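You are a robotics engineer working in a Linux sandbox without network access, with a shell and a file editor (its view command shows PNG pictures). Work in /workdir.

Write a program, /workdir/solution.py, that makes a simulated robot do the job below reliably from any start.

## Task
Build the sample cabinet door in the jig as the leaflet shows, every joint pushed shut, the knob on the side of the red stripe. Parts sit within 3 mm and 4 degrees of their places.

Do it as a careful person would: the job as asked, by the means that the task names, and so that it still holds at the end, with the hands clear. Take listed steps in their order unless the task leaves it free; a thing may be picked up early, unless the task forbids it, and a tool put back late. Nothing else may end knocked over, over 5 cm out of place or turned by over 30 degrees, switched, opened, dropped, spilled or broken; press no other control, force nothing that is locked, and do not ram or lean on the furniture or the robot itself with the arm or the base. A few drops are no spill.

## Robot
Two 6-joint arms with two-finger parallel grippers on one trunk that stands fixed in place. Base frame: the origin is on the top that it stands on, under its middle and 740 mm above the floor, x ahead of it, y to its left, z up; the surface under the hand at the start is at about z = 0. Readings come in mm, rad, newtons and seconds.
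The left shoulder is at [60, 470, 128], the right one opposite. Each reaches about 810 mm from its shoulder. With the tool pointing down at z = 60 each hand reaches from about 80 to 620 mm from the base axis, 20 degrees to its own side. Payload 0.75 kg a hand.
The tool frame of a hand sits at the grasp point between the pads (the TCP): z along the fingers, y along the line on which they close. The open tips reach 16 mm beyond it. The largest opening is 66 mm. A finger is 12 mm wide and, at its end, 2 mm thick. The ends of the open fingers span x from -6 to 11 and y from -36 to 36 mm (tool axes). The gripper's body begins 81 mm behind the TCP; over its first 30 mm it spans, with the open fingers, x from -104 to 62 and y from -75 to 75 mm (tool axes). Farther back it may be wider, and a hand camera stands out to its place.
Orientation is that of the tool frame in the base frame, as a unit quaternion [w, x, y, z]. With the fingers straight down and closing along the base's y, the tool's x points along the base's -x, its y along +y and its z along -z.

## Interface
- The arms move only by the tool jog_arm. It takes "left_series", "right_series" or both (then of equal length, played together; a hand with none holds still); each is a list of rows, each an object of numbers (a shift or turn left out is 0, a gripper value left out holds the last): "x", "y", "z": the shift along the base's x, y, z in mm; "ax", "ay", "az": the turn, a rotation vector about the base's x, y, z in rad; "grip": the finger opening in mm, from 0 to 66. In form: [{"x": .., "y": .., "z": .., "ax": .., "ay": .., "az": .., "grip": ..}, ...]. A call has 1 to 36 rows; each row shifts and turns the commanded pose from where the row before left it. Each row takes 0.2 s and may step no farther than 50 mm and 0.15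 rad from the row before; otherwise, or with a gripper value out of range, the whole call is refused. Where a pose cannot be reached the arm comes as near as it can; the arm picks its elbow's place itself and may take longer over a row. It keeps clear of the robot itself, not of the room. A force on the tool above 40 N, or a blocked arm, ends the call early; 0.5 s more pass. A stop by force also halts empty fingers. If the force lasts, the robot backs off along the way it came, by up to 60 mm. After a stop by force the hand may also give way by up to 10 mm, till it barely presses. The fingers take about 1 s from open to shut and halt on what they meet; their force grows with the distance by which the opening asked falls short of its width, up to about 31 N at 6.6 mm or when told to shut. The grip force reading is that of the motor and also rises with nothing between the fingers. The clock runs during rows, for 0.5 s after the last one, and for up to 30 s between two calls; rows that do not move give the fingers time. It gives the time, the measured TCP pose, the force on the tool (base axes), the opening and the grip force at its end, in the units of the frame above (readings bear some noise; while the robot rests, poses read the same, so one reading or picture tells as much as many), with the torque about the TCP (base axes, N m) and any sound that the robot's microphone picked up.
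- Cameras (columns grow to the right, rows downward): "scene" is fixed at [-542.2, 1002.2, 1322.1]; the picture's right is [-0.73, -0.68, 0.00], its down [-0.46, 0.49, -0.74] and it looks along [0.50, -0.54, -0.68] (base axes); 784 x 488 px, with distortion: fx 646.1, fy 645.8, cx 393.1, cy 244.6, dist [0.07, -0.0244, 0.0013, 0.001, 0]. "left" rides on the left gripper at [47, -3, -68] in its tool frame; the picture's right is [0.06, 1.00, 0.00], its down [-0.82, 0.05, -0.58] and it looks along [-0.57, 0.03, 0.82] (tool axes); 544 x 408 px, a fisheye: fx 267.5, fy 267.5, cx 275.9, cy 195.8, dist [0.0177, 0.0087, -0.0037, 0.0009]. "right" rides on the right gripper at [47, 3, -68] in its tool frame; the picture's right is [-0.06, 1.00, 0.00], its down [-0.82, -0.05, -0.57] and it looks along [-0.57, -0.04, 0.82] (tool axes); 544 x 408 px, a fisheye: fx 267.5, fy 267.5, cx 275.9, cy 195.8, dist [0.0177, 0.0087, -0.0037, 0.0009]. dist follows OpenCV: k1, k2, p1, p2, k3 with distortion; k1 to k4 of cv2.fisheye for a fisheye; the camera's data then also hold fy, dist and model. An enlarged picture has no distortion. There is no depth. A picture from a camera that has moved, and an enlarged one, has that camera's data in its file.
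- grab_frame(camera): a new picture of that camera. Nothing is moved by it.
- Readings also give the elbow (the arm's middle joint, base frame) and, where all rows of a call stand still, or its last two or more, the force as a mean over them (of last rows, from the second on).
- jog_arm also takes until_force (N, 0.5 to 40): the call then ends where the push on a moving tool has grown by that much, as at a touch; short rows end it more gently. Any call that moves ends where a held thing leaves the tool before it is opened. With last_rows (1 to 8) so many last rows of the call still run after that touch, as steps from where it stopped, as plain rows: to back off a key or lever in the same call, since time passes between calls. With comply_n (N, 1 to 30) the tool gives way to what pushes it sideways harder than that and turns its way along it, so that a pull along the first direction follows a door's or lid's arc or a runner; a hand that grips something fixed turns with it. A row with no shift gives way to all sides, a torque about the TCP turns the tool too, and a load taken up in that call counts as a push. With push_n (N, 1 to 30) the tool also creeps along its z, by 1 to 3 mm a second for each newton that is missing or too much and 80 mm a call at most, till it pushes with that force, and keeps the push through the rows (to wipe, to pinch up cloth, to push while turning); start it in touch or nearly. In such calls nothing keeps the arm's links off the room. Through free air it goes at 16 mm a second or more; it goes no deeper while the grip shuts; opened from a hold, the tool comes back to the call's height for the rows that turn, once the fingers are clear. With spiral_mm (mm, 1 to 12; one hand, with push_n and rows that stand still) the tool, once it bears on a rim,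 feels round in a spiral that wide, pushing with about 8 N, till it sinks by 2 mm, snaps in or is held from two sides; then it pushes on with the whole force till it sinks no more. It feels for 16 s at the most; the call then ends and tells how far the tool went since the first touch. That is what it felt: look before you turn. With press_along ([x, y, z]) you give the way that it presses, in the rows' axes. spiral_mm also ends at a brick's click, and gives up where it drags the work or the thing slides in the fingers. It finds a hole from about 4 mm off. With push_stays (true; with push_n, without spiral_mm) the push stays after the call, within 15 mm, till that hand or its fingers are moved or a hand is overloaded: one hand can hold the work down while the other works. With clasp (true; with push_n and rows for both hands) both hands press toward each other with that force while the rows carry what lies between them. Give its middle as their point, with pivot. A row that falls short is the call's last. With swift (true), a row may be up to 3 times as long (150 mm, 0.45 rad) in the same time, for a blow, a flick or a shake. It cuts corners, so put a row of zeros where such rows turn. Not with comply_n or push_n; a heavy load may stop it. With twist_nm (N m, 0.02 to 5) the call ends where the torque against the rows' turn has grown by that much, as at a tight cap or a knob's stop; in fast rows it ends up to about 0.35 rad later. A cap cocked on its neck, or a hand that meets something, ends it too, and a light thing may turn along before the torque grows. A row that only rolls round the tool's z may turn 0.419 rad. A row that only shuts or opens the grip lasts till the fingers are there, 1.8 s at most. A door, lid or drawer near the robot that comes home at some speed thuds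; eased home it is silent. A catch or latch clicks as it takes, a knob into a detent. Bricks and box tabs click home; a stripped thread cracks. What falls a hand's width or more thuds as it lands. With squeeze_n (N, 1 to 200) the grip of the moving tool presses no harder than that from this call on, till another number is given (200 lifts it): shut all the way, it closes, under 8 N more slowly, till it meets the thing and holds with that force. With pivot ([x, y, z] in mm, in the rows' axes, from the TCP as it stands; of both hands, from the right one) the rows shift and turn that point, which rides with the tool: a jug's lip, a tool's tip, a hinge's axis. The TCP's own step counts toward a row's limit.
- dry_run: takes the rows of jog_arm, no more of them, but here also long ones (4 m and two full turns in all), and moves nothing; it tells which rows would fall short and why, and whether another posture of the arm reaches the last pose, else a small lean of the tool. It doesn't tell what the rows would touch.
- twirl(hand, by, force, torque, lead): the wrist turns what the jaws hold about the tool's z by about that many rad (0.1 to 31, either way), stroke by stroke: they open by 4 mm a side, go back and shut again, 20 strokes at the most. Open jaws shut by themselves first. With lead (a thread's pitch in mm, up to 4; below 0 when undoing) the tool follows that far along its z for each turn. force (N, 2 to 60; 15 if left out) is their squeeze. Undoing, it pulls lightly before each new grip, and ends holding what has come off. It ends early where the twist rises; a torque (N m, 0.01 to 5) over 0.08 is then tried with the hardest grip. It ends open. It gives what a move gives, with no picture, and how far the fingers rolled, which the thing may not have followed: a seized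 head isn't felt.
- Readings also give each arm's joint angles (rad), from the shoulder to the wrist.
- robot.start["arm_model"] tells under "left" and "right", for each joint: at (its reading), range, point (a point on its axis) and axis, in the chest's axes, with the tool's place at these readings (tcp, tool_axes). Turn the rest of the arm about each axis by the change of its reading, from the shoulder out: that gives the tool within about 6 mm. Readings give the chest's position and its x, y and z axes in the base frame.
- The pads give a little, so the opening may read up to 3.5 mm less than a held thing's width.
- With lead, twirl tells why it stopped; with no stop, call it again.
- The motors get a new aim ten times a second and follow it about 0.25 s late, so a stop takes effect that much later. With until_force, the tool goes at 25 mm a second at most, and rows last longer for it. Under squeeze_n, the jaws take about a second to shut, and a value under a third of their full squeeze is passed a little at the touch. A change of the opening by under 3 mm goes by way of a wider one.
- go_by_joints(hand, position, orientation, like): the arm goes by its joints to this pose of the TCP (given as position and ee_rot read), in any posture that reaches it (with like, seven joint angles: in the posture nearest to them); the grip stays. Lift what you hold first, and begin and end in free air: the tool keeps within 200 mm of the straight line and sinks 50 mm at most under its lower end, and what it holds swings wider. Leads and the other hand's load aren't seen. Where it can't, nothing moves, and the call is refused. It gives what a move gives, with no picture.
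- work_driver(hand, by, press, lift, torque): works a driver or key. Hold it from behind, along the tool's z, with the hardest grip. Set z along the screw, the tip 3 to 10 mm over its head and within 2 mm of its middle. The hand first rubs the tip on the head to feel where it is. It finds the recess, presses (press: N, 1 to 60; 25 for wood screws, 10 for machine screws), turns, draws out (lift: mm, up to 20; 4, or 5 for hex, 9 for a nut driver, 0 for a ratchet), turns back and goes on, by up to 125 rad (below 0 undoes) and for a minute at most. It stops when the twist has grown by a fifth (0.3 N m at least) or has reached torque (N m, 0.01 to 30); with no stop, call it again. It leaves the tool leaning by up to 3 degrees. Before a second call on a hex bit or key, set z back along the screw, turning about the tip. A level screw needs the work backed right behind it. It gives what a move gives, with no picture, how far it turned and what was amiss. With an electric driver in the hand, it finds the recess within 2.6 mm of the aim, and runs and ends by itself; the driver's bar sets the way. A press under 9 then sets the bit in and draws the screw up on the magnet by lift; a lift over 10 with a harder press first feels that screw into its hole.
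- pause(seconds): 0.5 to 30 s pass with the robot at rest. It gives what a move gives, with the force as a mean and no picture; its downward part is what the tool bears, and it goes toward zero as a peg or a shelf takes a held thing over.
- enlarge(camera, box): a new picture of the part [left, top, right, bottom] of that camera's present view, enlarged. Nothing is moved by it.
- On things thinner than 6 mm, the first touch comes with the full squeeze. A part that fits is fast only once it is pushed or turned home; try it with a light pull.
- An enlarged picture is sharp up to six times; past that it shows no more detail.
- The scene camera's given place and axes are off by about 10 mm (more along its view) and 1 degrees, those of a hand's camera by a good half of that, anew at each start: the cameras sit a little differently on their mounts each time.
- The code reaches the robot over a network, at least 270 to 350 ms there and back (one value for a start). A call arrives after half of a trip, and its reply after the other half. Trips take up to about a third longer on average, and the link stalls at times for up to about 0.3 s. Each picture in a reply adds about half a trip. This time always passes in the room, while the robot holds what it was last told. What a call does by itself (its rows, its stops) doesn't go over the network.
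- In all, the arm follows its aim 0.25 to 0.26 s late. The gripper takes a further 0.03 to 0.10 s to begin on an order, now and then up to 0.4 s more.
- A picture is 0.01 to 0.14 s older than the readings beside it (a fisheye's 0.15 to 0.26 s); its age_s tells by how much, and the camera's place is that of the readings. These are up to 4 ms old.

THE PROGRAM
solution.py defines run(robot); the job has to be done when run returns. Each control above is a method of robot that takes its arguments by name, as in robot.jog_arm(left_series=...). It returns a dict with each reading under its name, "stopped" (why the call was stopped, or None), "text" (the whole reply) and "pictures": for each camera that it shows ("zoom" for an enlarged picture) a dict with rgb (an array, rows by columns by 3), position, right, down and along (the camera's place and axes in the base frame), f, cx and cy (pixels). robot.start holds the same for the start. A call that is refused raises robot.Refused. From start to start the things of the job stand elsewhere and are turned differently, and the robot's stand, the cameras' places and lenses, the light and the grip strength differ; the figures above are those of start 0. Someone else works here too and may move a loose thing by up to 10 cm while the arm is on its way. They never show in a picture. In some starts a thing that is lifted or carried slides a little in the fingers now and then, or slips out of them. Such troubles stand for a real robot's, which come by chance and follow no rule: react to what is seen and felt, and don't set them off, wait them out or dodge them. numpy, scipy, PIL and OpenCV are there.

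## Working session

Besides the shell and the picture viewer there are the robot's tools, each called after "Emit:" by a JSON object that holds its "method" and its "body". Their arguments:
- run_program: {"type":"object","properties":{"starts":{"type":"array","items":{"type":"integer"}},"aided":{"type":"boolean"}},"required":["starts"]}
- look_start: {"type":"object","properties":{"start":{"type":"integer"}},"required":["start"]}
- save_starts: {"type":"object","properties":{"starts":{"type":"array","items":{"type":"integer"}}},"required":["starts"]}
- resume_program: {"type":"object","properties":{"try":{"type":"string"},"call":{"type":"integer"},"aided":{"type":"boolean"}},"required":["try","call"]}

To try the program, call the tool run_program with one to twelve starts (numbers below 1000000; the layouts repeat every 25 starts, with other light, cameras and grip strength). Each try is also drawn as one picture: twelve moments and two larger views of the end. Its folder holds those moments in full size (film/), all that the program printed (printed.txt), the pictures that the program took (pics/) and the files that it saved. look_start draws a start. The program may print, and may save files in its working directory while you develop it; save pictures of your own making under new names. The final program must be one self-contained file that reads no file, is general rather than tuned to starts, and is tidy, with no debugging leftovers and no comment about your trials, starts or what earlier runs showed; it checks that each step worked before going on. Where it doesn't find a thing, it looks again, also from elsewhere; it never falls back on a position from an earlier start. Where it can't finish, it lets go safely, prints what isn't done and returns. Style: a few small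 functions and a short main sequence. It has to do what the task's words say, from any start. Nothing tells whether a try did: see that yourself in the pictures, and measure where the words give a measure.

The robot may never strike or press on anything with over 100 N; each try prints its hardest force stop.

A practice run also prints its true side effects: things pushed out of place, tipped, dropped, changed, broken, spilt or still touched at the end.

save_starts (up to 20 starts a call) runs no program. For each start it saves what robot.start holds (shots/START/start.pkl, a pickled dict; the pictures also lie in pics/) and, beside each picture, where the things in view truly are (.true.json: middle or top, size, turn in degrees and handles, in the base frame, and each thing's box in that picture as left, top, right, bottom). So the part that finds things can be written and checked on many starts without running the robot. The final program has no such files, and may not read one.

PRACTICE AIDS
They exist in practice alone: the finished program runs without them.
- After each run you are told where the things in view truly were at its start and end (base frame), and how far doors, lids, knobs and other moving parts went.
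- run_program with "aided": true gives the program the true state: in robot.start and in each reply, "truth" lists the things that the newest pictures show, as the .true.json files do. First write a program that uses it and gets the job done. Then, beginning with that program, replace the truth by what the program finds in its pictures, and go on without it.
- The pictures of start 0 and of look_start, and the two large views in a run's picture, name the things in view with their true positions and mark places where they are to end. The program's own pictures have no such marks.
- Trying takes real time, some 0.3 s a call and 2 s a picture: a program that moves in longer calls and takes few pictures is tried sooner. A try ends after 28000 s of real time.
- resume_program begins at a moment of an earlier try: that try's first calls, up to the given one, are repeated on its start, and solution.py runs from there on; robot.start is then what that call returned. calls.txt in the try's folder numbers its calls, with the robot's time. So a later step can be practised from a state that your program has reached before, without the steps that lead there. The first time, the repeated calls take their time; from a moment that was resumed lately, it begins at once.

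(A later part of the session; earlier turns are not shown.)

```bash
cd /workdir && cat src/a_geom.py src/b_kin.py src/c_shapes.py src/d_arm.py
```

```text
"""Builds the sample cabinet door in its jig with two arms.

The hand cameras survey the table, which also calibrates the arms. Each part is then
picked up, passed between the hands where reach or grip demands it, lined up over its
joint by fitting its edges in both hand cameras, pushed home and checked.
Lengths are in mm, angles in rad, poses are 4 x 4 matrices in the base frame.
"""
import copy
import functools
import itertools
from collections import namedtuple

import cv2
import numpy as np
from numpy.linalg import inv, norm
from scipy.ndimage import gaussian_filter1d
from scipy.spatial import ConvexHull
from scipy.spatial.transform import Rotation

X, Y, Z = range(3)
PI = np.pi
UP = np.array([0.0, 0.0, 1.0])
RANDOM = np.random.default_rng(0)


class Failed(Exception):
    """A step did not work."""


# ---------------------------------------------------------------- poses

def shift(x=0.0, y=0.0, z=0.0):
    """Pose, or array of poses, of a pure shift."""
    T = np.zeros(np.broadcast(x, y, z).shape + (4, 4)) + np.eye(4)
    T[..., X, 3], T[..., Y, 3], T[..., Z, 3] = x, y, z
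    return T


def turn(axis, angle):
    """Pose, or array of poses, of a turn about a coordinate axis."""
    T = np.zeros(np.shape(angle) + (4, 4)) + np.eye(4)
    i, j = (axis + 1) % 3, (axis + 2) % 3
    T[..., i, i] = T[..., j, j] = np.cos(angle)
    T[..., j, i] = np.sin(angle)
    T[..., i, j] = -T[..., j, i]
    return T


def to_pose(vector):
    """Pose from a shift and a rotation vector."""
    T = shift(*vector[:3])
    T[:3, :3] = cv2.Rodrigues(np.array(vector[3:], float))[0]
    return T


def step_between(A, B):
    """Shift and rotation vector, in base axes, that lead from pose A to pose B."""
    return np.r_[B[:3, 3] - A[:3, 3], Rotation.from_matrix(B[:3, :3] @ A[:3, :3].T).as_rotvec()]


def stepped(T, step):
    """Pose T after a shift and a turn in base axes."""
    return shift(*(T[:3, 3] + step[:3])) @ to_pose(np.r_[0, 0, 0, step[3:]]) @ shift(*-T[:3, 3]) @ T


def between(A, B, count):
    """So many evenly spaced poses after A, the last of them B."""
    step = step_between(A, B)
    return np.array([stepped(A, step * (k + 1) / count) for k in range(count)])


def carry(T, points):
    """Points given in a pose, or in each of an array of poses, seen from outside."""
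    if T.ndim == 2:
        return np.asarray(points) @ T[:3, :3].T + T[:3, 3]
    return np.asarray(points) @ np.swapaxes(T[..., :3, :3], -1, -2) + T[..., None, :3, 3]


def grid(*axes):
    """One flat array for each axis, together holding all combinations."""
    return [a.ravel() for a in np.meshgrid(*axes, indexing="ij")]


def unit(v):
    return v / norm(v, axis=-1, keepdims=True)


# ---------------------------------------------------------------- arm geometry

SIDES = {"left": 1, "right": -1}
SHOULDER = np.array([60.0, 470.0, 128.0])
UPPER_ARM, ELBOW_OFFSET, FOREARM, WRIST_TO_TCP = 300.0, 59.55, 300.0, 199.7
JOINT_SIGNS = {"left": np.array([-1, 1, 1, -1, 1, -1]), "right": np.ones(6)}
JOINT_LOW = np.array([-2.6, -1.5, 0.35, -2.4, 0.25, -2.95])
JOINT_HIGH = np.array([2.6, 1.15, 2.7, 2.4, 2.1, 2.95])
JOINT_PLAY = np.array([2, 3, 3, 3, 3, 3]) / 1e3          # rad, of joints that bear no weight
LEVER_PLAY = np.array([0, 37, 15, 0, 0, 0]) / 1e6        # rad more for each mm that the hand is held out
JOINT_GIVE = np.array([0, 2.6, 3.0, 0, 0, 0]) / 1e6     # rad per N mm, of the joints that bear a push


def shoulder(side):
    return SHOULDER * [1, SIDES[side], 1]


def arm_links(side, q):
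    """Poses of upper arm, forearm and tool for joint angles q."""
    q = np.moveaxis(q, -1, 0)
    upper = shift(*shoulder(side)) @ turn(Z, q[0]) @ turn(Y, q[1])
    fore = upper @ shift(ELBOW_OFFSET, 0, UPPER_ARM) @ turn(Y, q[2])
    wrist = fore @ shift(z=FOREARM) @ turn(Z, q[3]) @ turn(Y, q[4]) @ turn(Z, q[5])
    return upper, fore, wrist @ shift(z=WRIST_TO_TCP)


def forward(side, q):
    return arm_links(side, q)[2]


def inverse(side, T):
    """Joint angles for tool poses, elbow up; out of reach the elbow angle is out of range."""
    w = T[..., :3, 3] - WRIST_TO_TCP * T[..., :3, Z] - shoulder(side)
    upper, lean = np.hypot(ELBOW_OFFSET, UPPER_ARM), np.arctan2(ELBOW_OFFSET, UPPER_ARM)
    cosine = ((w * w).sum(-1) - upper ** 2 - FOREARM ** 2) / (2 * upper * FOREARM)
    bend = np.arccos(np.clip(cosine, -1, 1))
    waist = np.arctan2(w[..., Y], w[..., X])
    lift = (np.arctan2(np.hypot(w[..., X], w[..., Y]), w[..., Z]) - lean
            - np.arctan2(FOREARM * np.sin(bend), upper + FOREARM * np.cos(bend)))
    M = turn(Y, -lift - bend - lean) @ turn(Z, -waist) @ T
    return np.stack([waist, lift, bend + lean, np.arctan2(M[..., Y, Z], M[..., X, Z]),
                     np.arccos(np.clip(M[..., Z, Z], -1, 1)),
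                     np.arctan2(M[..., Z, Y], -M[..., Z, X])], -1)


def joint_margin(q):
    """How far joint angles are inside the working range."""
    return np.minimum(q - JOINT_LOW, JOINT_HIGH - q).min(-1)


def joint_play(side, q):
    """How far each joint's command has to lead it to overcome its friction."""
    upper, fore, tool = arm_links(side, q)
    hand = carry(tool, -WRIST_TO_TCP / 2 * UP)
    levers = [np.cross(link[:3, Y], hand - link[:3, 3])[Z] for link in (upper, fore)]
    return JOINT_PLAY + LEVER_PLAY * np.abs([0, *levers, 0, 0, 0])


def read_joints(side, reply):
    """Joint angles of a reply, sharpened by its finer reading of the tool's position."""
    q = np.delete(reply[side + "_joint angles"], 2) * JOINT_SIGNS[side]
    place = forward(side, q)[:3, 3]
    J = (forward(side, q + 1e-4 * np.eye(6))[:, :3, 3] - place).T / 1e-4
    miss = np.array(reply[side + "_position"]) - place
    return q + J.T @ np.linalg.solve(J @ J.T + 200 ** 2 * np.eye(3), miss)



# ---------------------------------------------------------------- shapes

def box(x, y, z):
    """Corners of a box; a single number stands for a span about zero."""
    return np.transpose(grid(*[(-a, a) if np.isscalar(a) else a for a in (x, y, z)])).astype(float)


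def prism(half_length, outline):
    """Corners of a bar along x with the given y-z outline."""
    return np.array([[x, y, z] for x in (-half_length, half_length) for y, z in outline], float)


def mirrored(solid, axis):
    return [solid, solid * (1 - 2 * np.eye(3)[axis])]


class Shape:
    """A union of convex solids: their face planes, and short pieces of all edges."""

    def __init__(self, *solids):
        hulls = [ConvexHull(corners) for corners in solids]
        self.planes = np.array([np.resize(np.unique(h.equations.round(5) + 0.0, axis=0), (7, 4))
                                for h in hulls])
        self.solids, self.corners = solids, np.vstack(solids)
        self.edges = np.vstack([pieces for hull in hulls for pieces in self.creases(hull)])
        low, high = self.corners.min(0), self.corners.max(0)
        spots = grid(*[np.linspace(a + min(9, (b - a) / 2), b - min(9, (b - a) / 2), 1 + int((b - a) / 24))
                       for a, b in zip(low, high)])
        self.balls = np.column_stack(spots + [np.full(len(spots[0]), 12.0)])

    def creases(self, hull):
        """Middles and half spans of the pieces of one solid's edges that the union has too."""
        for i, k in np.ndindex(hull.neighbors.shape):
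            j = hull.neighbors[i, k]
            m, n = hull.equations[[i, j], :3]
            if j > i and m @ n < 0.999:
                a, b = hull.points[np.delete(hull.simplices[i], k)]
                count = int(np.ceil(1.7 * norm(b - a) ** 0.5))
                middles = a + (np.arange(count)[:, None] + 0.5) / count * (b - a)
                u, v = unit(m + n) / 20, unit(m - n) / 20
                buried = sum(distance(self.planes, middles + d) < 0 for d in (u, -u, v, -v))
                pieces = np.stack([middles, np.tile((b - a) / count / 2, (count, 1))], 1)
                yield pieces[(distance(self.planes, middles + u) > 0) == (buried < 2)]


def distance(planes, points):
    """Least distance of points from convex solids; negative inside."""
    heights = np.tensordot(planes[..., :3], points, (-1, -1)).T + planes[..., 3].T
    return heights.max(-2).min(-1).T


def hidden(planes, eye, points):
    """Whether a convex solid lies between the eye and each point."""
    start = (planes[..., :3] @ eye + planes[..., 3] + 0.03)[..., None]
    rate = planes[..., :3] @ (points - eye).T + 1e-9
    enter = np.where(rate < 0, -start / rate, 0).max(1)
    leave = np.where(rate > 0, -start / rate, 1).min(1)
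    return (np.maximum(enter, 0) < np.minimum(leave, 1)).any(0)


class Body:
    """A thing with a shape and a pose."""

    def __init__(self, name, shape, pose):
        self.name, self.shape, self.pose = name, shape, pose

    @property
    def planes(self):
        return self.shape.planes @ inv(self.pose)

    @property
    def corners(self):
        return carry(self.pose, self.shape.corners)


# Parts are described as they stand in the door: x along the stiles, y through the door, z up.
GROOVE = 3.4
STILE_SOLIDS = [box(150, 9.5, (-20, 12)), *mirrored(box(150, (GROOVE, 9.5), (12, 20)), Y),
                *mirrored(box((142, 150), GROOVE, (12, 20)), X)]
STILE = Shape(box(150, 9.5, 20))
PLAIN_STILE = Shape(*STILE_SOLIDS)
KNOB_STILE = Shape(*[solid * [1, 1, -1] for solid in STILE_SOLIDS],
                   box((116, 124), (-20.5, -9.5), 4), box((109, 131), (-27.5, -20.5), 11))
RAIL = Shape(box(20, 9.5, 60), box(12, 3, 76))
RAIL_LIPS = mirrored(box((12, 20), (GROOVE, 9.5), 60), Y)
END_RAIL = Shape(box((-20, 12), 9.5, 60), box(12, 3, 76), *RAIL_LIPS)
MIDDLE_RAIL = Shape(box(12, 9.5, 60), box(12, 3, 76), *RAIL_LIPS, *[lip * [-1, 1, 1] for lip in RAIL_LIPS])
PANEL = Shape(box(52, 3, 66.5))
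JIG = Shape(box(168, 40, (0, 12)), *mirrored(box((150.5, 168), 9.8, (12, 28)), X),
            *mirrored(prism(168, [(9.8, 12), (26, 12), (26, 32), (12, 32), (9.8, 28)]), Y))
RAIL_HOLDER = Shape(box(110, 45, (0, 23)))
PANEL_HOLDER, SLOTS = Shape(box(68, 80, (0, 25))), (-45, 45)
FULL_HOLDER = Shape(*PANEL_HOLDER.solids, *[box(52, 3, (25, 138)) + [0, y, 0] for y in SLOTS])
LEAFLET = Shape(prism(210, [(-99, 0), (54, 265), (97, 0)]))
FINGER_SOLIDS = [np.vstack([box((-0.5, 9.7), (0, 1.2), [15.65]), box((-14.1, 16.9), (3.8, 18.7), [-22])]),
                 np.vstack([box((-14.1, 16.9), (3.8, 18.7), [-22]), box((-28, 29), (7.6, 60), [-60])])]
FINGERS = [Shape(*[solid * [1, sign, 1] for solid in FINGER_SOLIDS]) for sign in (1, -1)]
ROOM = Body("room", Shape(box(2000, 2000, (-100, 0)), box((720, 900), 2000, 2000)), np.eye(4))
UNSEEN = Shape(box((130, 720), (-2000, 0), (0, 140)), box((-100, 130), (-2000, 0), (0, 60)),
               carry(turn(Z, -PI / 2), prism(1000, [(450, 0), (600, 290), (720, 290), (720, 0)])) - [0, 1000, 0])

# Balls (x, y, z, radius) that fill the robot.
FINGER_BALLS = np.array([
    [1.6, 1.2, 13.5, 2.2], [7.6, 1.2, 13.5, 2.2], [0, 3.4, 6, 3.8], [7.8, 3.4, 6, 3.8], [-1.5, 6.4, -4, 5.6],
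    [7.8, 6.4, -4, 5.6], [-4, 10.5, -17, 8], [8, 10.5, -17, 8], [-7, 18, -35, 14], [6, 18, -35, 14],
    [0, 27, -60, 22]])
HAND_BALLS = np.array([[0, y, -98, 26] for y in (-55, -20, 20, 55)] + [
    [50, 0, -79, 21], [40, 0, -110, 26], [-72, 0, -108, 34], [0, 0, -135, 42], [0, 0, -170, 42]])
FOREARM_BALLS = np.array([[0, 0, z, 42] for z in (0, 60, 120, 180, 240, 300)])
UPPER_ARM_BALLS = np.array([[0, 0, z, 48] for z in (150, 225, 300)])
STAND_BALLS = np.array([[0, 0, z, 45 if z < 80 else 24] for z in range(20, 700, 30)]
                       + [[60, y, z, 72] for y in (-470, 470) for z in (30, 110, 190)])


def carry_balls(T, balls):
    middles = carry(T, balls[:, :3])
    return np.concatenate([middles, np.broadcast_to(balls[:, 3:], middles.shape[:-1] + (1,))], -1)


def hand_balls(opening):
    finger = FINGER_BALLS + [0, opening / 2, 0, 0]
    return np.vstack([finger, finger * [1, -1, 1, 1], HAND_BALLS])


def gap_to_solids(balls, planes):
    return (distance(planes, balls[..., :3]) - balls[..., 3]).min(-1)


def gap_to_balls(balls, others):
    a, b = balls[..., :3], others[..., :3]
    squares = (a * a).sum(-1)[..., None] + (b * b).sum(-1)[..., None, :] - 2 * a @ np.swapaxes(b, -1, -2)
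    return (np.sqrt(abs(squares)) - balls[..., 3:] - others[..., None, :, 3]).min((-1, -2))


# ---------------------------------------------------------------- one arm

OPEN = 66
CONTACT = np.array([4.6, 0, 9])     # middle of the pads' touch, in the tool's frame
STRIDE, HELD_BACK = 4, 8            # of a glide, and the lag at which it counts as stuck
ROW_KEYS = ("x", "y", "z", "ax", "ay", "az")
ROW_LIMIT = np.array([49.0, 0.148])


def picture_pose(picture):
    T = shift(*picture["position"])
    T[:3, :3] = Rotation.from_matrix(np.transpose([picture[k] for k in ("right", "down", "along")])).as_matrix()
    return T


def row_steps(poses):
    """The steps along a chain of poses, and their sizes as shares of the longest row."""
    steps = np.array([step_between(a, b) for a, b in zip(poses, poses[1:])])
    return steps, (norm(steps.reshape(-1, 2, 3), axis=2) / ROW_LIMIT).max(1)


class Arm:
    """One arm: its readings, its calibration and what it holds."""

    def __init__(self, robot, side):
        self.robot, self.side, self.other = robot, side, None
        self.error = np.zeros(15)       # joint offsets, shift of the base, offset of the fingers
        self.load = self.grasp = None   # the part held, and the tool's pose in that part
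        self.width = OPEN               # of that part between the fingers
        self.read(robot.start)
        self.aim = self.q               # joint angles commanded
        self.lens = robot.start["pictures"][side]
        self.mount = inv(forward(side, self.q)) @ picture_pose(self.lens)
        self.eye = self.mount           # the camera's true pose, seen from the fingers

    def read(self, reply):
        self.q, self.opening = read_joints(self.side, reply), reply[self.side + "_opening"]
        if self.load:
            self.load.pose = self.tool() @ inv(self.grasp)

    def tool(self, q=None):
        """True pose of the fingers' frame at joint readings q."""
        q = self.q if q is None else q
        return shift(*self.error[6:9]) @ forward(self.side, q + self.error[:6]) @ to_pose(self.error[9:])

    def solve(self, T):
        """Joint readings at which the fingers' frame truly has pose T."""
        T = shift(*-self.error[6:9]) @ T @ inv(to_pose(self.error[9:]))
        return inverse(self.side, T) - self.error[:6]

    def fingers(self):
        return [Body("finger", shape, self.tool() @ shift(y=sign * self.opening / 2))
                for sign, shape in zip((1, -1), FINGERS)]

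    def links(self, q):
        upper, fore, _ = arm_links(self.side, q)
        return np.concatenate([carry_balls(upper, UPPER_ARM_BALLS), carry_balls(fore, FOREARM_BALLS)], -2)

    def balls(self, q=None, opening=None):
        """Balls that fill the arm and its hand."""
        q, hand = self.q if q is None else q, hand_balls(self.opening if opening is None else opening)
        return np.concatenate([self.links(q), carry_balls(self.tool(q), hand)], -2)

    def load_balls(self, q):
        return carry_balls(self.tool(q) @ inv(self.grasp), self.load.shape.balls)

    def hold(self, part):
        """From now on the part rides with the tool, as it stands now."""
        self.load, self.grasp = part, inv(part.pose) @ self.tool()

    def jog(self, rows):
        reply = self.robot.jog_arm(**{self.side + "_series": rows})
        trouble = reply["stopped"]
        for arm in (self.other, self):
            arm.read(reply)
            if arm.load and arm.opening < 2.5:
                arm.load, trouble = None, "the %s slipped out of the fingers" % arm.load.name
        if reply["stopped"] and "now the measured one" in reply["stopped"]:
            self.aim = self.q
        if trouble:
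            raise Failed(trouble)

    def grip(self, opening):
        self.jog([{"grip": float(min(opening, OPEN))}, {}])

    def drive(self, aims):
        """Command these joint angles, one a row."""
        rows = []
        for step, size in zip(*row_steps(forward(self.side, np.array([self.aim, *aims])))):
            rows += [step / (1 + int(size))] * (1 + int(size))
        for some in np.array_split(rows, 1 + len(rows) // 36):
            self.aim = inverse(self.side, functools.reduce(stepped, some, forward(self.side, self.aim)))
            self.jog([dict(zip(ROW_KEYS, map(float, row))) for row in some])

    def leading(self, start, path):
        """The commands that take the joints from `start` through a path, ahead of it by their play."""
        aims, lead = [], self.aim - start
        for last, q in zip([start, *path], path):
            play = joint_play(self.side, q)
            lead = np.clip(lead + 30 * (q - last), -play, play)
            aims.append(q + lead)
        return aims

    def follow(self, path):
        """Run through joint angles in free air, and come to rest with no strain on the joints."""
        aims = self.leading(self.q, path)
        self.drive([*aims, aims[-1], path[-1]])
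        self.aim = self.q

    def sweep(self, waypoints):
        """Go through joint angles on straight legs that begin and end gently."""
        path = []
        for a, b in zip([self.q] + waypoints, waypoints):
            size = 8 * row_steps(forward(self.side, np.linspace(a, b, 9)))[1].max()
            t = np.linspace(0, 1, 3 + int(size / 0.68))[1:, None]
            path += list(a + (b - a) * t * t * (3 - 2 * t))
        self.follow(path)

    def slide(self, T, row=12.0):
        """Take the tool to pose T in a straight line, `row` mm a row."""
        step = step_between(self.tool(), T)
        path = self.solve(between(self.tool(), T, 1 + int(max(norm(step[:3]), 300 * norm(step[3:])) / row)))
        if joint_margin(path).min() < -0.2:
            raise Failed("the %s hand cannot reach that far" % self.side)
        self.follow(path)

    def reach(self, T):
        """Slide to pose T in free air, and correct what the soft joints fall short of it."""
        for _ in range(4):
            if norm(step_between(self.tool(), T) * [1, 1, 0.5, 100, 100, 100]) < 1.6:
                break
            self.slide(T)
        note("      reach", _, (step_between(self.tool(), T) * [1, 1, 1, 57, 57, 57]).round(1))

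    def glide(self, T, way, spot=CONTACT, blind=0):
        """Go along `way` to pose T in short strides, till there or stuck. Returns the distance left.

        A spot of the tool's frame is steered along a straight line, except over the last `blind` mm.
        """
        end, steer, q = carry(T, spot), np.zeros(3), self.q
        distance_left = (end - carry(self.tool(), spot)) @ way
        for ahead in np.linspace(distance_left, 0, 2 + int(max(distance_left, 0) / STRIDE))[1:]:
            last, q = q, self.solve(shift(*steer - ahead * way) @ T)
            self.drive(self.leading(last, np.linspace(last, q, 4)[1:]))
            miss = end - ahead * way - carry(self.tool(), spot)
            distance_left = miss @ way + ahead
            if miss @ way > HELD_BACK or (miss + steer) @ way > 1.5 * HELD_BACK:
                break
            steer += 0.5 * miss * (ahead > blind)
        return distance_left

    def press(self, newtons):
        """Bear down with about this force without drifting aside."""
        heights = forward(self.side, np.vstack([self.q, self.q + 1e-4 * np.eye(6)]))[:, Z, 3]
        levers = (heights[0] - heights[1:]) / 1e-4
        lead = (np.sign(levers) * joint_play(self.side, self.q) + newtons * levers * JOINT_GIVE) * (JOINT_GIVE > 0)
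        self.drive([*np.linspace(self.aim, self.q + lead, 5)[1:], self.q + lead])

    def ease(self):
        """Take all strain off the arm where it stands."""
        self.drive(np.linspace(self.aim, self.q, 3)[1:])
```

```bash
cd /workdir && cat src/e_view.py src/f_calib.py src/g_find.py
```

```text
# ---------------------------------------------------------------- pictures

class View:
    """An enlarged picture of a hand camera, with the robot masked out."""

    def __init__(self, arm, picture):
        self.arm, self.rgb = arm, picture["rgb"]
        self.f, self.middle = picture["f"], np.array([picture["cx"], picture["cy"]])
        self.q = inverse(arm.side, picture_pose(picture) @ inv(arm.mount))
        self.locate()
        height, width = self.rgb.shape[:2]
        rays = self.rays(np.mgrid[2:width:4, 2:height:4].T)
        balls = np.vstack([arm.links(arm.q)[:-2], arm.other.balls(), STAND_BALLS])
        middles, radii = carry(inv(self.pose), balls[:, :3]), balls[:, 3]
        free = (rays @ middles.T < np.sqrt(abs((middles ** 2).sum(1) - radii ** 2))).all(-1)
        self.free = np.pad(cv2.resize(np.uint8(free) * 255, (width, height))[4:-4, 4:-4], 4)
        self.bare = self.free
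        self.free = self.without(arm.fingers() + arm.other.fingers(), 0.015)

    def locate(self):
        self.pose = self.arm.tool(self.q) @ self.arm.eye

    def rays(self, pixels):
        return unit(np.insert((pixels - self.middle) / self.f, Z, 1, axis=-1))

    def without(self, bodies, rim):
        """The mask with these bodies, and a rim of so many rad around them, cut out too."""
        mask = self.free.copy()
        for body in bodies:
            for solid in body.shape.solids:
                corners = carry(inv(self.pose) @ body.pose, solid)
                pixels = self.middle + self.f * corners[:, :2] / np.maximum(corners[:, 2:], 5)
                if corners[:, Z].max() > 5:
                    outline = cv2.convexHull(pixels.astype(np.int32))
                    cv2.fillConvexPoly(mask, outline, 0)
                    cv2.polylines(mask, [outline], True, 0, 1 + int(2 * rim * self.f))
        return mask

    def project(self, points):
        local = carry(inv(self.pose), points)
        return self.middle + self.f * local[..., :2] / np.maximum(local[..., 2:], 1e-3)

    def shows(self, points):
        return sample(self.free, self.project(points)) == 255


def sample(image, pixels):
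    """Image values at an array of pixel positions; zero outside."""
    flat = np.clip(pixels, -9, 9999).reshape(-1, 2).astype(np.float32)
    square = np.resize(flat, (len(flat) // 512 + 1, 512, 2))
    values = cv2.remap(image, square, None, cv2.INTER_LINEAR).reshape((-1,) + image.shape[2:])
    return values[:len(flat)].reshape(pixels.shape[:-1] + image.shape[2:])


# ---------------------------------------------------------------- fitting shapes to edges

STEPS = np.arange(-18, 19)
STAGES = ((1, 40), (0.3, 40), (0.1, 1), (0, 1))     # share of the slack that is searched, and beginnings


class Marks:
    """The pieces of a body's edges that a view shows, and the steps in colour across them."""

    def __init__(self, view, body, solids):
        self.view, self.body = view, body
        middles, halves = np.moveaxis(body.shape.edges, 1, 0)
        ends = carry(body.pose, np.array([middles - 0.8 * halves, middles + 0.8 * halves]))
        keep = np.flatnonzero(view.shows(ends).all(0))
        for end in ends:
            keep = keep[~hidden(solids, view.pose[:3, 3], end[keep])]
        a, b = view.project(ends[:, keep])
        self.points, self.pixels, self.spans = ends.mean(0)[keep], (a + b) / 2, (b - a) / 2
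        self.normals = unit(self.spans[:, ::-1] * [1, -1] + 1e-9)
        self.weights = np.minimum(norm(b - a, axis=1) / 8, 1)

    def rates(self, pivot):
        """Pixels by which each mark moves across its edge as the body moves in the pivot's axes."""
        moved = self.view.project(self.points[:, None] + pivot[:3, :3].T / 100) - self.pixels[:, None]
        rates = (moved * self.normals[:, None]).sum(-1) * 100
        return np.hstack([rates, np.cross(carry(inv(pivot), self.points), rates)])

    def profiles(self, stride):
        """Strength and place of the colour steps across each mark, in strides."""
        across = self.pixels[:, None] + stride * STEPS[:, None] * self.normals[:, None]
        spots = across[:, :, None] + np.linspace(-1, 1, 7)[:, None] * self.spans[:, None, None]
        colours = np.sqrt(sample(self.view.rgb, spots).mean(2) / 255)
        slope = norm(gaussian_filter1d(colours, 0.8, axis=1, order=1), axis=2)
        before, after = np.roll(slope, 1, 1), np.roll(slope, -1, 1)
        peak = (slope > before) & (slope >= after) & (abs(STEPS) < 17) & (sample(self.view.free, across) == 255)
        place = STEPS + peak * 0.5 * (after - before) / np.maximum(2 * slope - before - after, 1e-9)
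        return peak * np.clip((slope - 0.003) / 0.035, 0, 1) ** 1.3, place


class Slack:
    """Views and bodies that may move together, by about so many mm and rad in a pivot's axes."""

    def __init__(self, members, pivot, mm, rad):
        self.members, self.pivot = members, pivot
        self.sigma = np.r_[np.broadcast_to(mm, 3), np.broadcast_to(rad, 3)]

    def rates(self, marks):
        sign = (marks.body in self.members) - (marks.view in self.members)
        return marks.rates(self.pivot) * self.sigma * sign if sign else np.zeros((len(marks.points), 6))

    def give(self, move):
        motion = self.pivot @ to_pose(move * self.sigma) @ inv(self.pivot)
        for member in self.members:
            member.pose = motion @ member.pose


def align(rates, weights, strength, place, done, tries):
    """The motion, in sigmas, that best lays marks on colour steps, from a number of random beginnings."""
    count, size = rates.shape
    moves = RANDOM.normal(0, 1, (tries, size)) * np.linspace(0, 1.3, tries)[:, None]
    for blur in (3.0, 2.0, 1.3, 0.9)[0 if tries > 1 else 1:]:
        near, moment = (gaussian_filter1d(a, blur, axis=1) * blur * 2.5 for a in (strength, strength * place))
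        for _ in range(3):
            shifts = moves @ rates.T
            at = np.arange(count), np.clip(np.rint(shifts).astype(int) - STEPS[0], 0, len(STEPS) - 1)
            support = near[at] / (near[at] + 0.25)
            trust = support * weights / (2 * blur ** 2)
            pull = (trust * (moment[at] / (near[at] + 1e-9) - shifts)) @ rates - done - moves
            stiffness = np.array([rates.T * row @ rates for row in trust]) + np.eye(size)
            moves += np.linalg.solve(stiffness, pull[..., None])[..., 0]
    best = np.argmax(support @ weights - ((done + moves) ** 2).sum(1))
    return moves[best], support[best]


def converge(pairs, slacks, bodies, stages=STAGES, stray=0.0):
    """Coarse to fine, move the slacks till the edges match. Returns the marks and a score."""
    def give(move):
        for slack, part in zip(slacks, np.split(move, np.cumsum([len(s.sigma) for s in slacks]))):
            slack.give(part)
        return move

    done = give(np.concatenate([RANDOM.normal(0, stray, len(s.sigma)) * (s.sigma > 0) for s in slacks]))
    for share, tries in stages:
        found = [Marks(view, body, np.vstack([b.planes for b in {body, *bodies}])) for view, body in pairs]
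        found = [marks for marks in found if len(marks.points) > 3]
        if not found:
            return [], -np.inf
        columns = []
        for marks in found:
            rates = np.hstack([slack.rates(marks) for slack in slacks])
            stride = np.clip(share * np.percentile(norm(rates, axis=1), 80) / 7, 1, 5)
            columns.append((rates / stride, marks.weights, *marks.profiles(stride)))
        move, support = align(*map(np.concatenate, zip(*columns)), done, tries)
        done = done + give(move)
    for marks, part in zip(found, np.split(support, np.cumsum([len(m.points) for m in found]))):
        marks.support = part
    return found, sum((m.support - 0.3) @ m.weights for m in found) - done @ done


def fit(pairs, slacks, bodies=(), attempts=2):
    """Move the slacks so that in each (view, body) pair the body's edges lie on the picture's.

    `bodies` may hide edges. Returns the marks, each with the support that it found.
    """
    members = list({member for slack in slacks for member in slack.members})
    before, results = [member.pose for member in members], []
    for attempt in range(attempts):
        found, score = converge(pairs, slacks, bodies, stray=min(attempt, 0.8))
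        results.append((found, score, [member.pose for member in members]))
        for member, pose in zip(members, before):
            member.pose = pose
    found, _, poses = max(results, key=lambda result: result[1])
    for member, pose in zip(members, poses):
        member.pose = pose
    return found


def agreement(found):
    """Share of the marks that lie on an edge of their picture."""
    return sum(m.support @ m.weights for m in found) / (sum(m.weights.sum() for m in found) + 3)


# ---------------------------------------------------------------- calibration

ARM_SIGMA = np.r_[0.03, 0.03, 0.03, 0.05, 0.05, 0.08, 5, 5, 3, 1, 1, 1, 0.005, 0.005, 0.005]


def features(view):
    """Rays to the distinctive spots of a picture, and their descriptions."""
    grey = np.sqrt(view.rgb.mean(2))
    grey = np.uint8(np.clip(grey / np.percentile(grey, 99), 0, 1) * 255)
    sift = cv2.SIFT_create(1200, contrastThreshold=0.01)
    spots, looks = sift.detectAndCompute(grey, cv2.erode(view.free, np.ones((9, 9))))
    return view.rays(np.array([spot.pt for spot in spots])), np.sqrt(looks / looks.sum(1, keepdims=True))


def matches(views):
    """For each spot that two views share: the numbers of the views, and its ray in each."""
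    numbers, rays = [], []
    for (i, (a, looks_a)), (j, (b, looks_b)) in itertools.combinations(enumerate(map(features, views)), 2):
        unlike = 1 - looks_a @ looks_b.T
        best, (least, second) = unlike.argmin(1), np.partition(unlike, 1)[:, :2].T
        for k in np.flatnonzero((least < 0.64 * second) & (unlike.argmin(0)[best] == np.arange(len(a)))):
            numbers.append((i, j))
            rays.append((a[k], b[best[k]]))
    return np.transpose(numbers), np.swapaxes(rays, 0, 1)


def calibrate(arms, views):
    """Find the arms' errors at which matched rays meet. Returns the points where they do."""
    numbers, rays = matches(views)

    def crossings(x):
        for arm, part in zip(arms, x.reshape(2, -1)):
            arm.error = part * ARM_SIGMA
        for view in views:
            view.locate()
        poses = np.array([view.pose for view in views])[numbers]
        (a, b), (here, there) = np.einsum("...ij,...j->...i", poses[..., :3, :3], rays), poses[..., :3, 3]
        off_a, off_b, normal = np.cross(there - here, a), np.cross(there - here, b), np.cross(a, b)
        depth = (off_b * normal).sum(1) / (normal * normal).sum(1)
        return (off_a * b).sum(1) / norm(np.hstack([off_a, off_b]), axis=1), here + a * depth[:, None]

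    x = np.zeros(2 * len(ARM_SIGMA))
    for scale in np.geomspace(0.06, 0.002, 20):
        miss = crossings(x)[0]
        J = np.transpose([crossings(x + d)[0] - miss for d in np.eye(len(x)) / 1000]) * 1000
        trust = 1 / (3 * scale ** 2 * (1 + (miss / scale) ** 2) ** 2)
        x = x - np.linalg.solve(J.T * trust @ J + np.eye(len(x)), J.T * trust @ miss + x)
    miss, points = crossings(x)
    return points[abs(miss) < 0.002]


class ArmSlack:
    """The errors of an arm, which move all of its views."""

    def __init__(self, arm, views):
        self.arm, self.sigma = arm, ARM_SIGMA / 2
        self.members = [view for view in views if view.arm is arm]
        poses, steps = [view.pose for view in self.members], []
        for move in np.eye(len(self.sigma)) / 1000:
            self.give(move)
            steps.append([step_between(pose, view.pose) * 1000 for pose, view in zip(poses, self.members)])
            self.give(-move)
        self.steps = dict(zip(self.members, np.moveaxis(steps, 0, -1)))

    def rates(self, marks):
        steps = self.steps.get(marks.view, np.zeros((6, len(self.sigma))))
        return -marks.rates(shift(*marks.view.pose[:3, 3])) @ steps

    def give(self, move):
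        self.arm.error = self.arm.error + move * self.sigma
        for view in self.members:
            view.locate()


def polish(arms, views, bodies):
    """Refine the arms' errors on the edges of known bodies, of which those on the table lie flat."""
    slacks = [ArmSlack(arm, views) for arm in arms]
    sunk = np.median([body.corners[:, Z].min() for body in bodies])
    for slack in slacks:
        slack.give(-sunk * np.eye(len(slack.sigma))[6 + Z] / slack.sigma)
    for body in bodies:
        body.pose = shift(z=-sunk) @ body.pose
        up = body.pose[:3, :3] @ np.rint(body.pose[Z, :3])
        flat = up[Z] > 0.998 and abs(body.corners[:, Z].min()) < 7
        if flat:
            body.pose = stepped(body.pose, np.r_[0, 0, 0, np.cross(unit(up), UP)])
            body.pose = shift(z=-body.corners[:, Z].min()) @ body.pose
        free = np.array([1, 1, not flat]), np.array([not flat, not flat, 1])
        slacks.append(Slack([body], shift(*body.pose[:3, 3]), 4 * free[0], 0.015 * free[1]))
    return converge(list(itertools.product(views, bodies)), slacks, bodies, [(share, 1) for share in (2, 2, 1, 1, 0, 0, 0)])[0]


# ---------------------------------------------------------------- finding things by colour

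CELL = 4.0
PLAN_X, PLAN_Y = np.arange(-60, 700, CELL), np.arange(-560, 760, CELL)
WHITE, BROWN = 0, 1
GROOVE_STEP = 0.33      # a step in log brightness between those of a plain and of a grooved face


def plan_points(height):
    return np.stack(np.meshgrid(PLAN_X, PLAN_Y, [height], indexing="ij"), -1)[:, :, 0]


def colours(view, pixels):
    """How white and how brown these pixels are, measured against the table top."""
    table = plan_points(0)[20:-35:3, 10:-10:3]
    table = sample(view.rgb, view.project(table[view.shows(table)]))
    table = np.median(np.log(table + 3.0), 0)
    red, green, blue = np.moveaxis(np.log(sample(view.rgb, pixels) + 3.0) - table, -1, 0)
    white = np.clip((blue - red) / 0.35, -0.3, 1) * np.clip((blue + 0.5) / 0.4, 0, 1)
    brown = np.clip((red - green + 0.3 * np.minimum(blue - red, 0)) / 0.14, -0.2, 1)
    return white, brown


def plan(views, known, colour, height):
    """A map of one colour on a level plane, from all views, leaving out the known bodies."""
    points, total, count = plan_points(height), 0, 0.3
    for view in views:
        pixels = view.project(points)
        weight = sample(view.without(known, 0.005), pixels) / 255 * unit(view.pose[:3, 3] - points)[..., Z] ** 2
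        total, count = total + weight * colours(view, pixels)[colour], count + weight
    return np.float32(total / count)


def rectangles(colour_map, length, width, near, radius, rim=12):
    """Yields (contrast, pose) of the places, best first, where the map shows a rectangle of that size."""
    reach = int((np.hypot(length, width) / 2 + 2 * rim) / CELL)
    u, v = np.mgrid[-reach:reach + 1, -reach:reach + 1] * CELL
    yaws, scores = np.arange(0, PI, PI / 36), []
    for yaw in yaws:
        along = abs(u * np.cos(yaw) + v * np.sin(yaw)) - length / 2
        across = abs(v * np.cos(yaw) - u * np.sin(yaw)) - width / 2
        inside, ends, sides = (np.clip(0.5 - np.maximum(a, b) / CELL, 0, 1) for a, b in (
            (along, across), (abs(along - rim) - rim / 2, across), (along, abs(across - rim) - rim / 2)))
        kernel = inside / inside.sum() - 0.3 * ends / ends.sum() - 0.5 * sides / sides.sum()
        scores.append(cv2.filter2D(colour_map, -1, kernel, borderType=cv2.BORDER_CONSTANT))
    best, turns = np.max(scores, 0), np.argmax(scores, 0)
    spots = plan_points(0)[..., :2]
    best[norm(spots - near, axis=2) > radius] = -1
    while True:
        i, j = np.unravel_index(best.argmax(), best.shape)
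        yield best[i, j], shift(PLAN_X[i], PLAN_Y[j]) @ turn(Z, yaws[turns[i, j]])
        best[norm(spots - spots[i, j], axis=2) < 25] = -1


# How each shape may lie: its pose on the table, and length, width and height of its top.
Rest = namedtuple("Rest", "pose length width heights")
RESTS = {
    STILE: [Rest(shift(z=9.5) @ turn(X, PI / 2), 300, 40, [19]), Rest(shift(z=20), 300, 19, [40])],
    RAIL: [Rest(shift(z=9.5) @ turn(X, PI / 2) @ turn(Y, PI / 2), 120, 40, [19]),
           Rest(shift(z=20) @ turn(Y, PI / 2), 120, 19, [40])],
    PANEL: [Rest(shift(z=3) @ turn(X, PI / 2), 104, 133, [6]), Rest(shift(z=71.5), 104, 8, [32, 132])],
    JIG: [Rest(np.eye(4), 336, 70, [20])],
    RAIL_HOLDER: [Rest(np.eye(4), 220, 90, [23])],
    FULL_HOLDER: [Rest(shift(y=y), 104, 8, [32, 132]) for y in SLOTS]}
FIXTURES = {JIG: BROWN, RAIL_HOLDER: BROWN, FULL_HOLDER: WHITE}
KINDS = {STILE: STILE, PLAIN_STILE: STILE, KNOB_STILE: STILE,
         RAIL: RAIL, END_RAIL: RAIL, MIDDLE_RAIL: RAIL, PANEL: PANEL}
LEANS = [shift(z=4 + 70 * abs(tilt)) @ turn(Y, tilt) for tilt in (-0.33, -0.15, 0, 0.15, 0.33)] + [
    shift(z=6) @ turn(X, tilt) for tilt in (-0.35, 0.35)]


def refit(body, views, known, mm, rad, attempts=1):
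    """Fit one body to the views. Returns how well it agrees with them."""
    slack = Slack([body], shift(*body.pose[:3, 3]), mm, rad)
    return agreement(fit([(view, body) for view in views], [slack], known, attempts))


def find(shape, views, known, near, radius):
    """The body of this shape that the views show best beside the known ones, and how well it fits."""
    def places(rest, lift=0):
        colour = FIXTURES.get(shape, WHITE)
        colour_map = np.mean([plan(views, known, colour, height + lift) for height in rest.heights], 0)
        return rectangles(colour_map, rest.length, rest.width, near, radius)

    def tried(pose, contrast, mm, rad):
        body = Body("thing", shape, pose)
        share = refit(body, views, known, mm, rad, 3 if shape in FIXTURES else 1)
        return contrast * share ** 3, share, body

    results = [tried(place @ rest.pose, contrast, [5, 5, 1], [0.01, 0.01, 0.05]) for rest in RESTS[shape]
               for contrast, place in itertools.islice(places(rest), 3)]
    best = max(results, key=lambda result: result[0])
    if shape not in FIXTURES and best[1] < 0.62:
        rest = RESTS[shape][0]
        contrast, place = next(places(rest, 8))
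        middle = shift(*rest.pose[:3, 3])
        results += [tried(place @ middle @ lean @ inv(middle) @ rest.pose, 0.9 * contrast, 6, 0.1) for lean in LEANS]
    return max(results, key=lambda result: result[0])[:0:-1]


def tints(body, rows, facing, views, known):
    """Log colour of each row of points on a face of a body in each view, and weights for the views."""
    points, solids = carry(body.pose, rows), np.vstack([b.planes for b in {body, *known}])
    normal, logs, weights = body.pose[:3, :3] @ facing, [np.zeros((len(rows), 3))], [0.01]
    for view in views:
        eye = view.pose[:3, 3]
        way = eye - points.mean((0, 1))
        clear = ~hidden(solids, eye, points.reshape(-1, 3) + normal).reshape(points.shape[:2])
        seen = (clear & view.shows(points)).all(0)
        if seen.any() and unit(way) @ normal > 0.2:
            logs.append(np.log(sample(view.rgb, view.project(points[:, seen])) + 3.0).mean(1))
            weights.append(seen.mean() * min(view.f * (way @ normal) / (way @ way), 2) ** 2)
    return np.array(logs), np.array(weights) / sum(weights)


def grooved(body, side, half_length, views, known):
    """The sharpest step in brightness across a narrow face; `side` is the face's normal."""
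    along = np.linspace(-half_length, half_length, 40)[:, None] * np.cross(side, [0, 1, 0])
    rows = np.array([along + np.multiply(side, 20) + [0, y, 0] for y in np.arange(-6, 6.1, 0.5)])
    logs, weights = tints(body, rows, side, views, known)
    steps = abs(logs[:, 3:] - logs[:, :-3]).mean(2).max(1)
    return weights @ steps + weights[0] * GROOVE_STEP


def knobbed(body, views, known):
    """How much darker the place of a stile's knob is than the places beside it."""
    rows = np.array([[[x, y, 0] for y in (-14, -17, -20, -23)] for x in (100, 120, 140)])
    logs, weights = tints(body, rows, body.pose[Z, :3], views, known)
    grey = logs.mean(2)
    return weights @ (grey[:, ::2].min(1) - grey[:, 1])


def redness(jig, side, views, known):
    rows = np.array([[[x, 26 * side, z] for x in np.linspace(-120, 120, 24)] for z in (20, 24, 28)])
    logs, weights = tints(jig, rows, [0, side, 0], views, known)
    return weights @ (logs @ [1, -1, 0]).max(1)


def find_leaflet(points, views):
    """The slanted board on which most of the matched points lie."""
    points, best = points[(abs(points - [500, 0, 140]) < [250, 600, 125]).all(1)], []
    for yaw in -PI / 2 + np.arange(-0.5, 0.5, 0.01):
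        along, deep, high = carry(turn(Z, -yaw), points).T
        foot = deep - high * 153 / 265
        near = abs(foot[::10, None] - foot) < 4
        on = near[near.sum(1).argmax()]
        if on.sum() > len(best):
            best = along[on]
            pose = turn(Z, yaw) @ shift(np.percentile(best, [1, 99]).mean(), np.median(foot[on]) + 99)
    leaflet = Body("leaflet", LEAFLET, pose)
    refit(leaflet, views, [], [2, 20, 0], [0, 0, 0.01], 3)
    return leaflet
```

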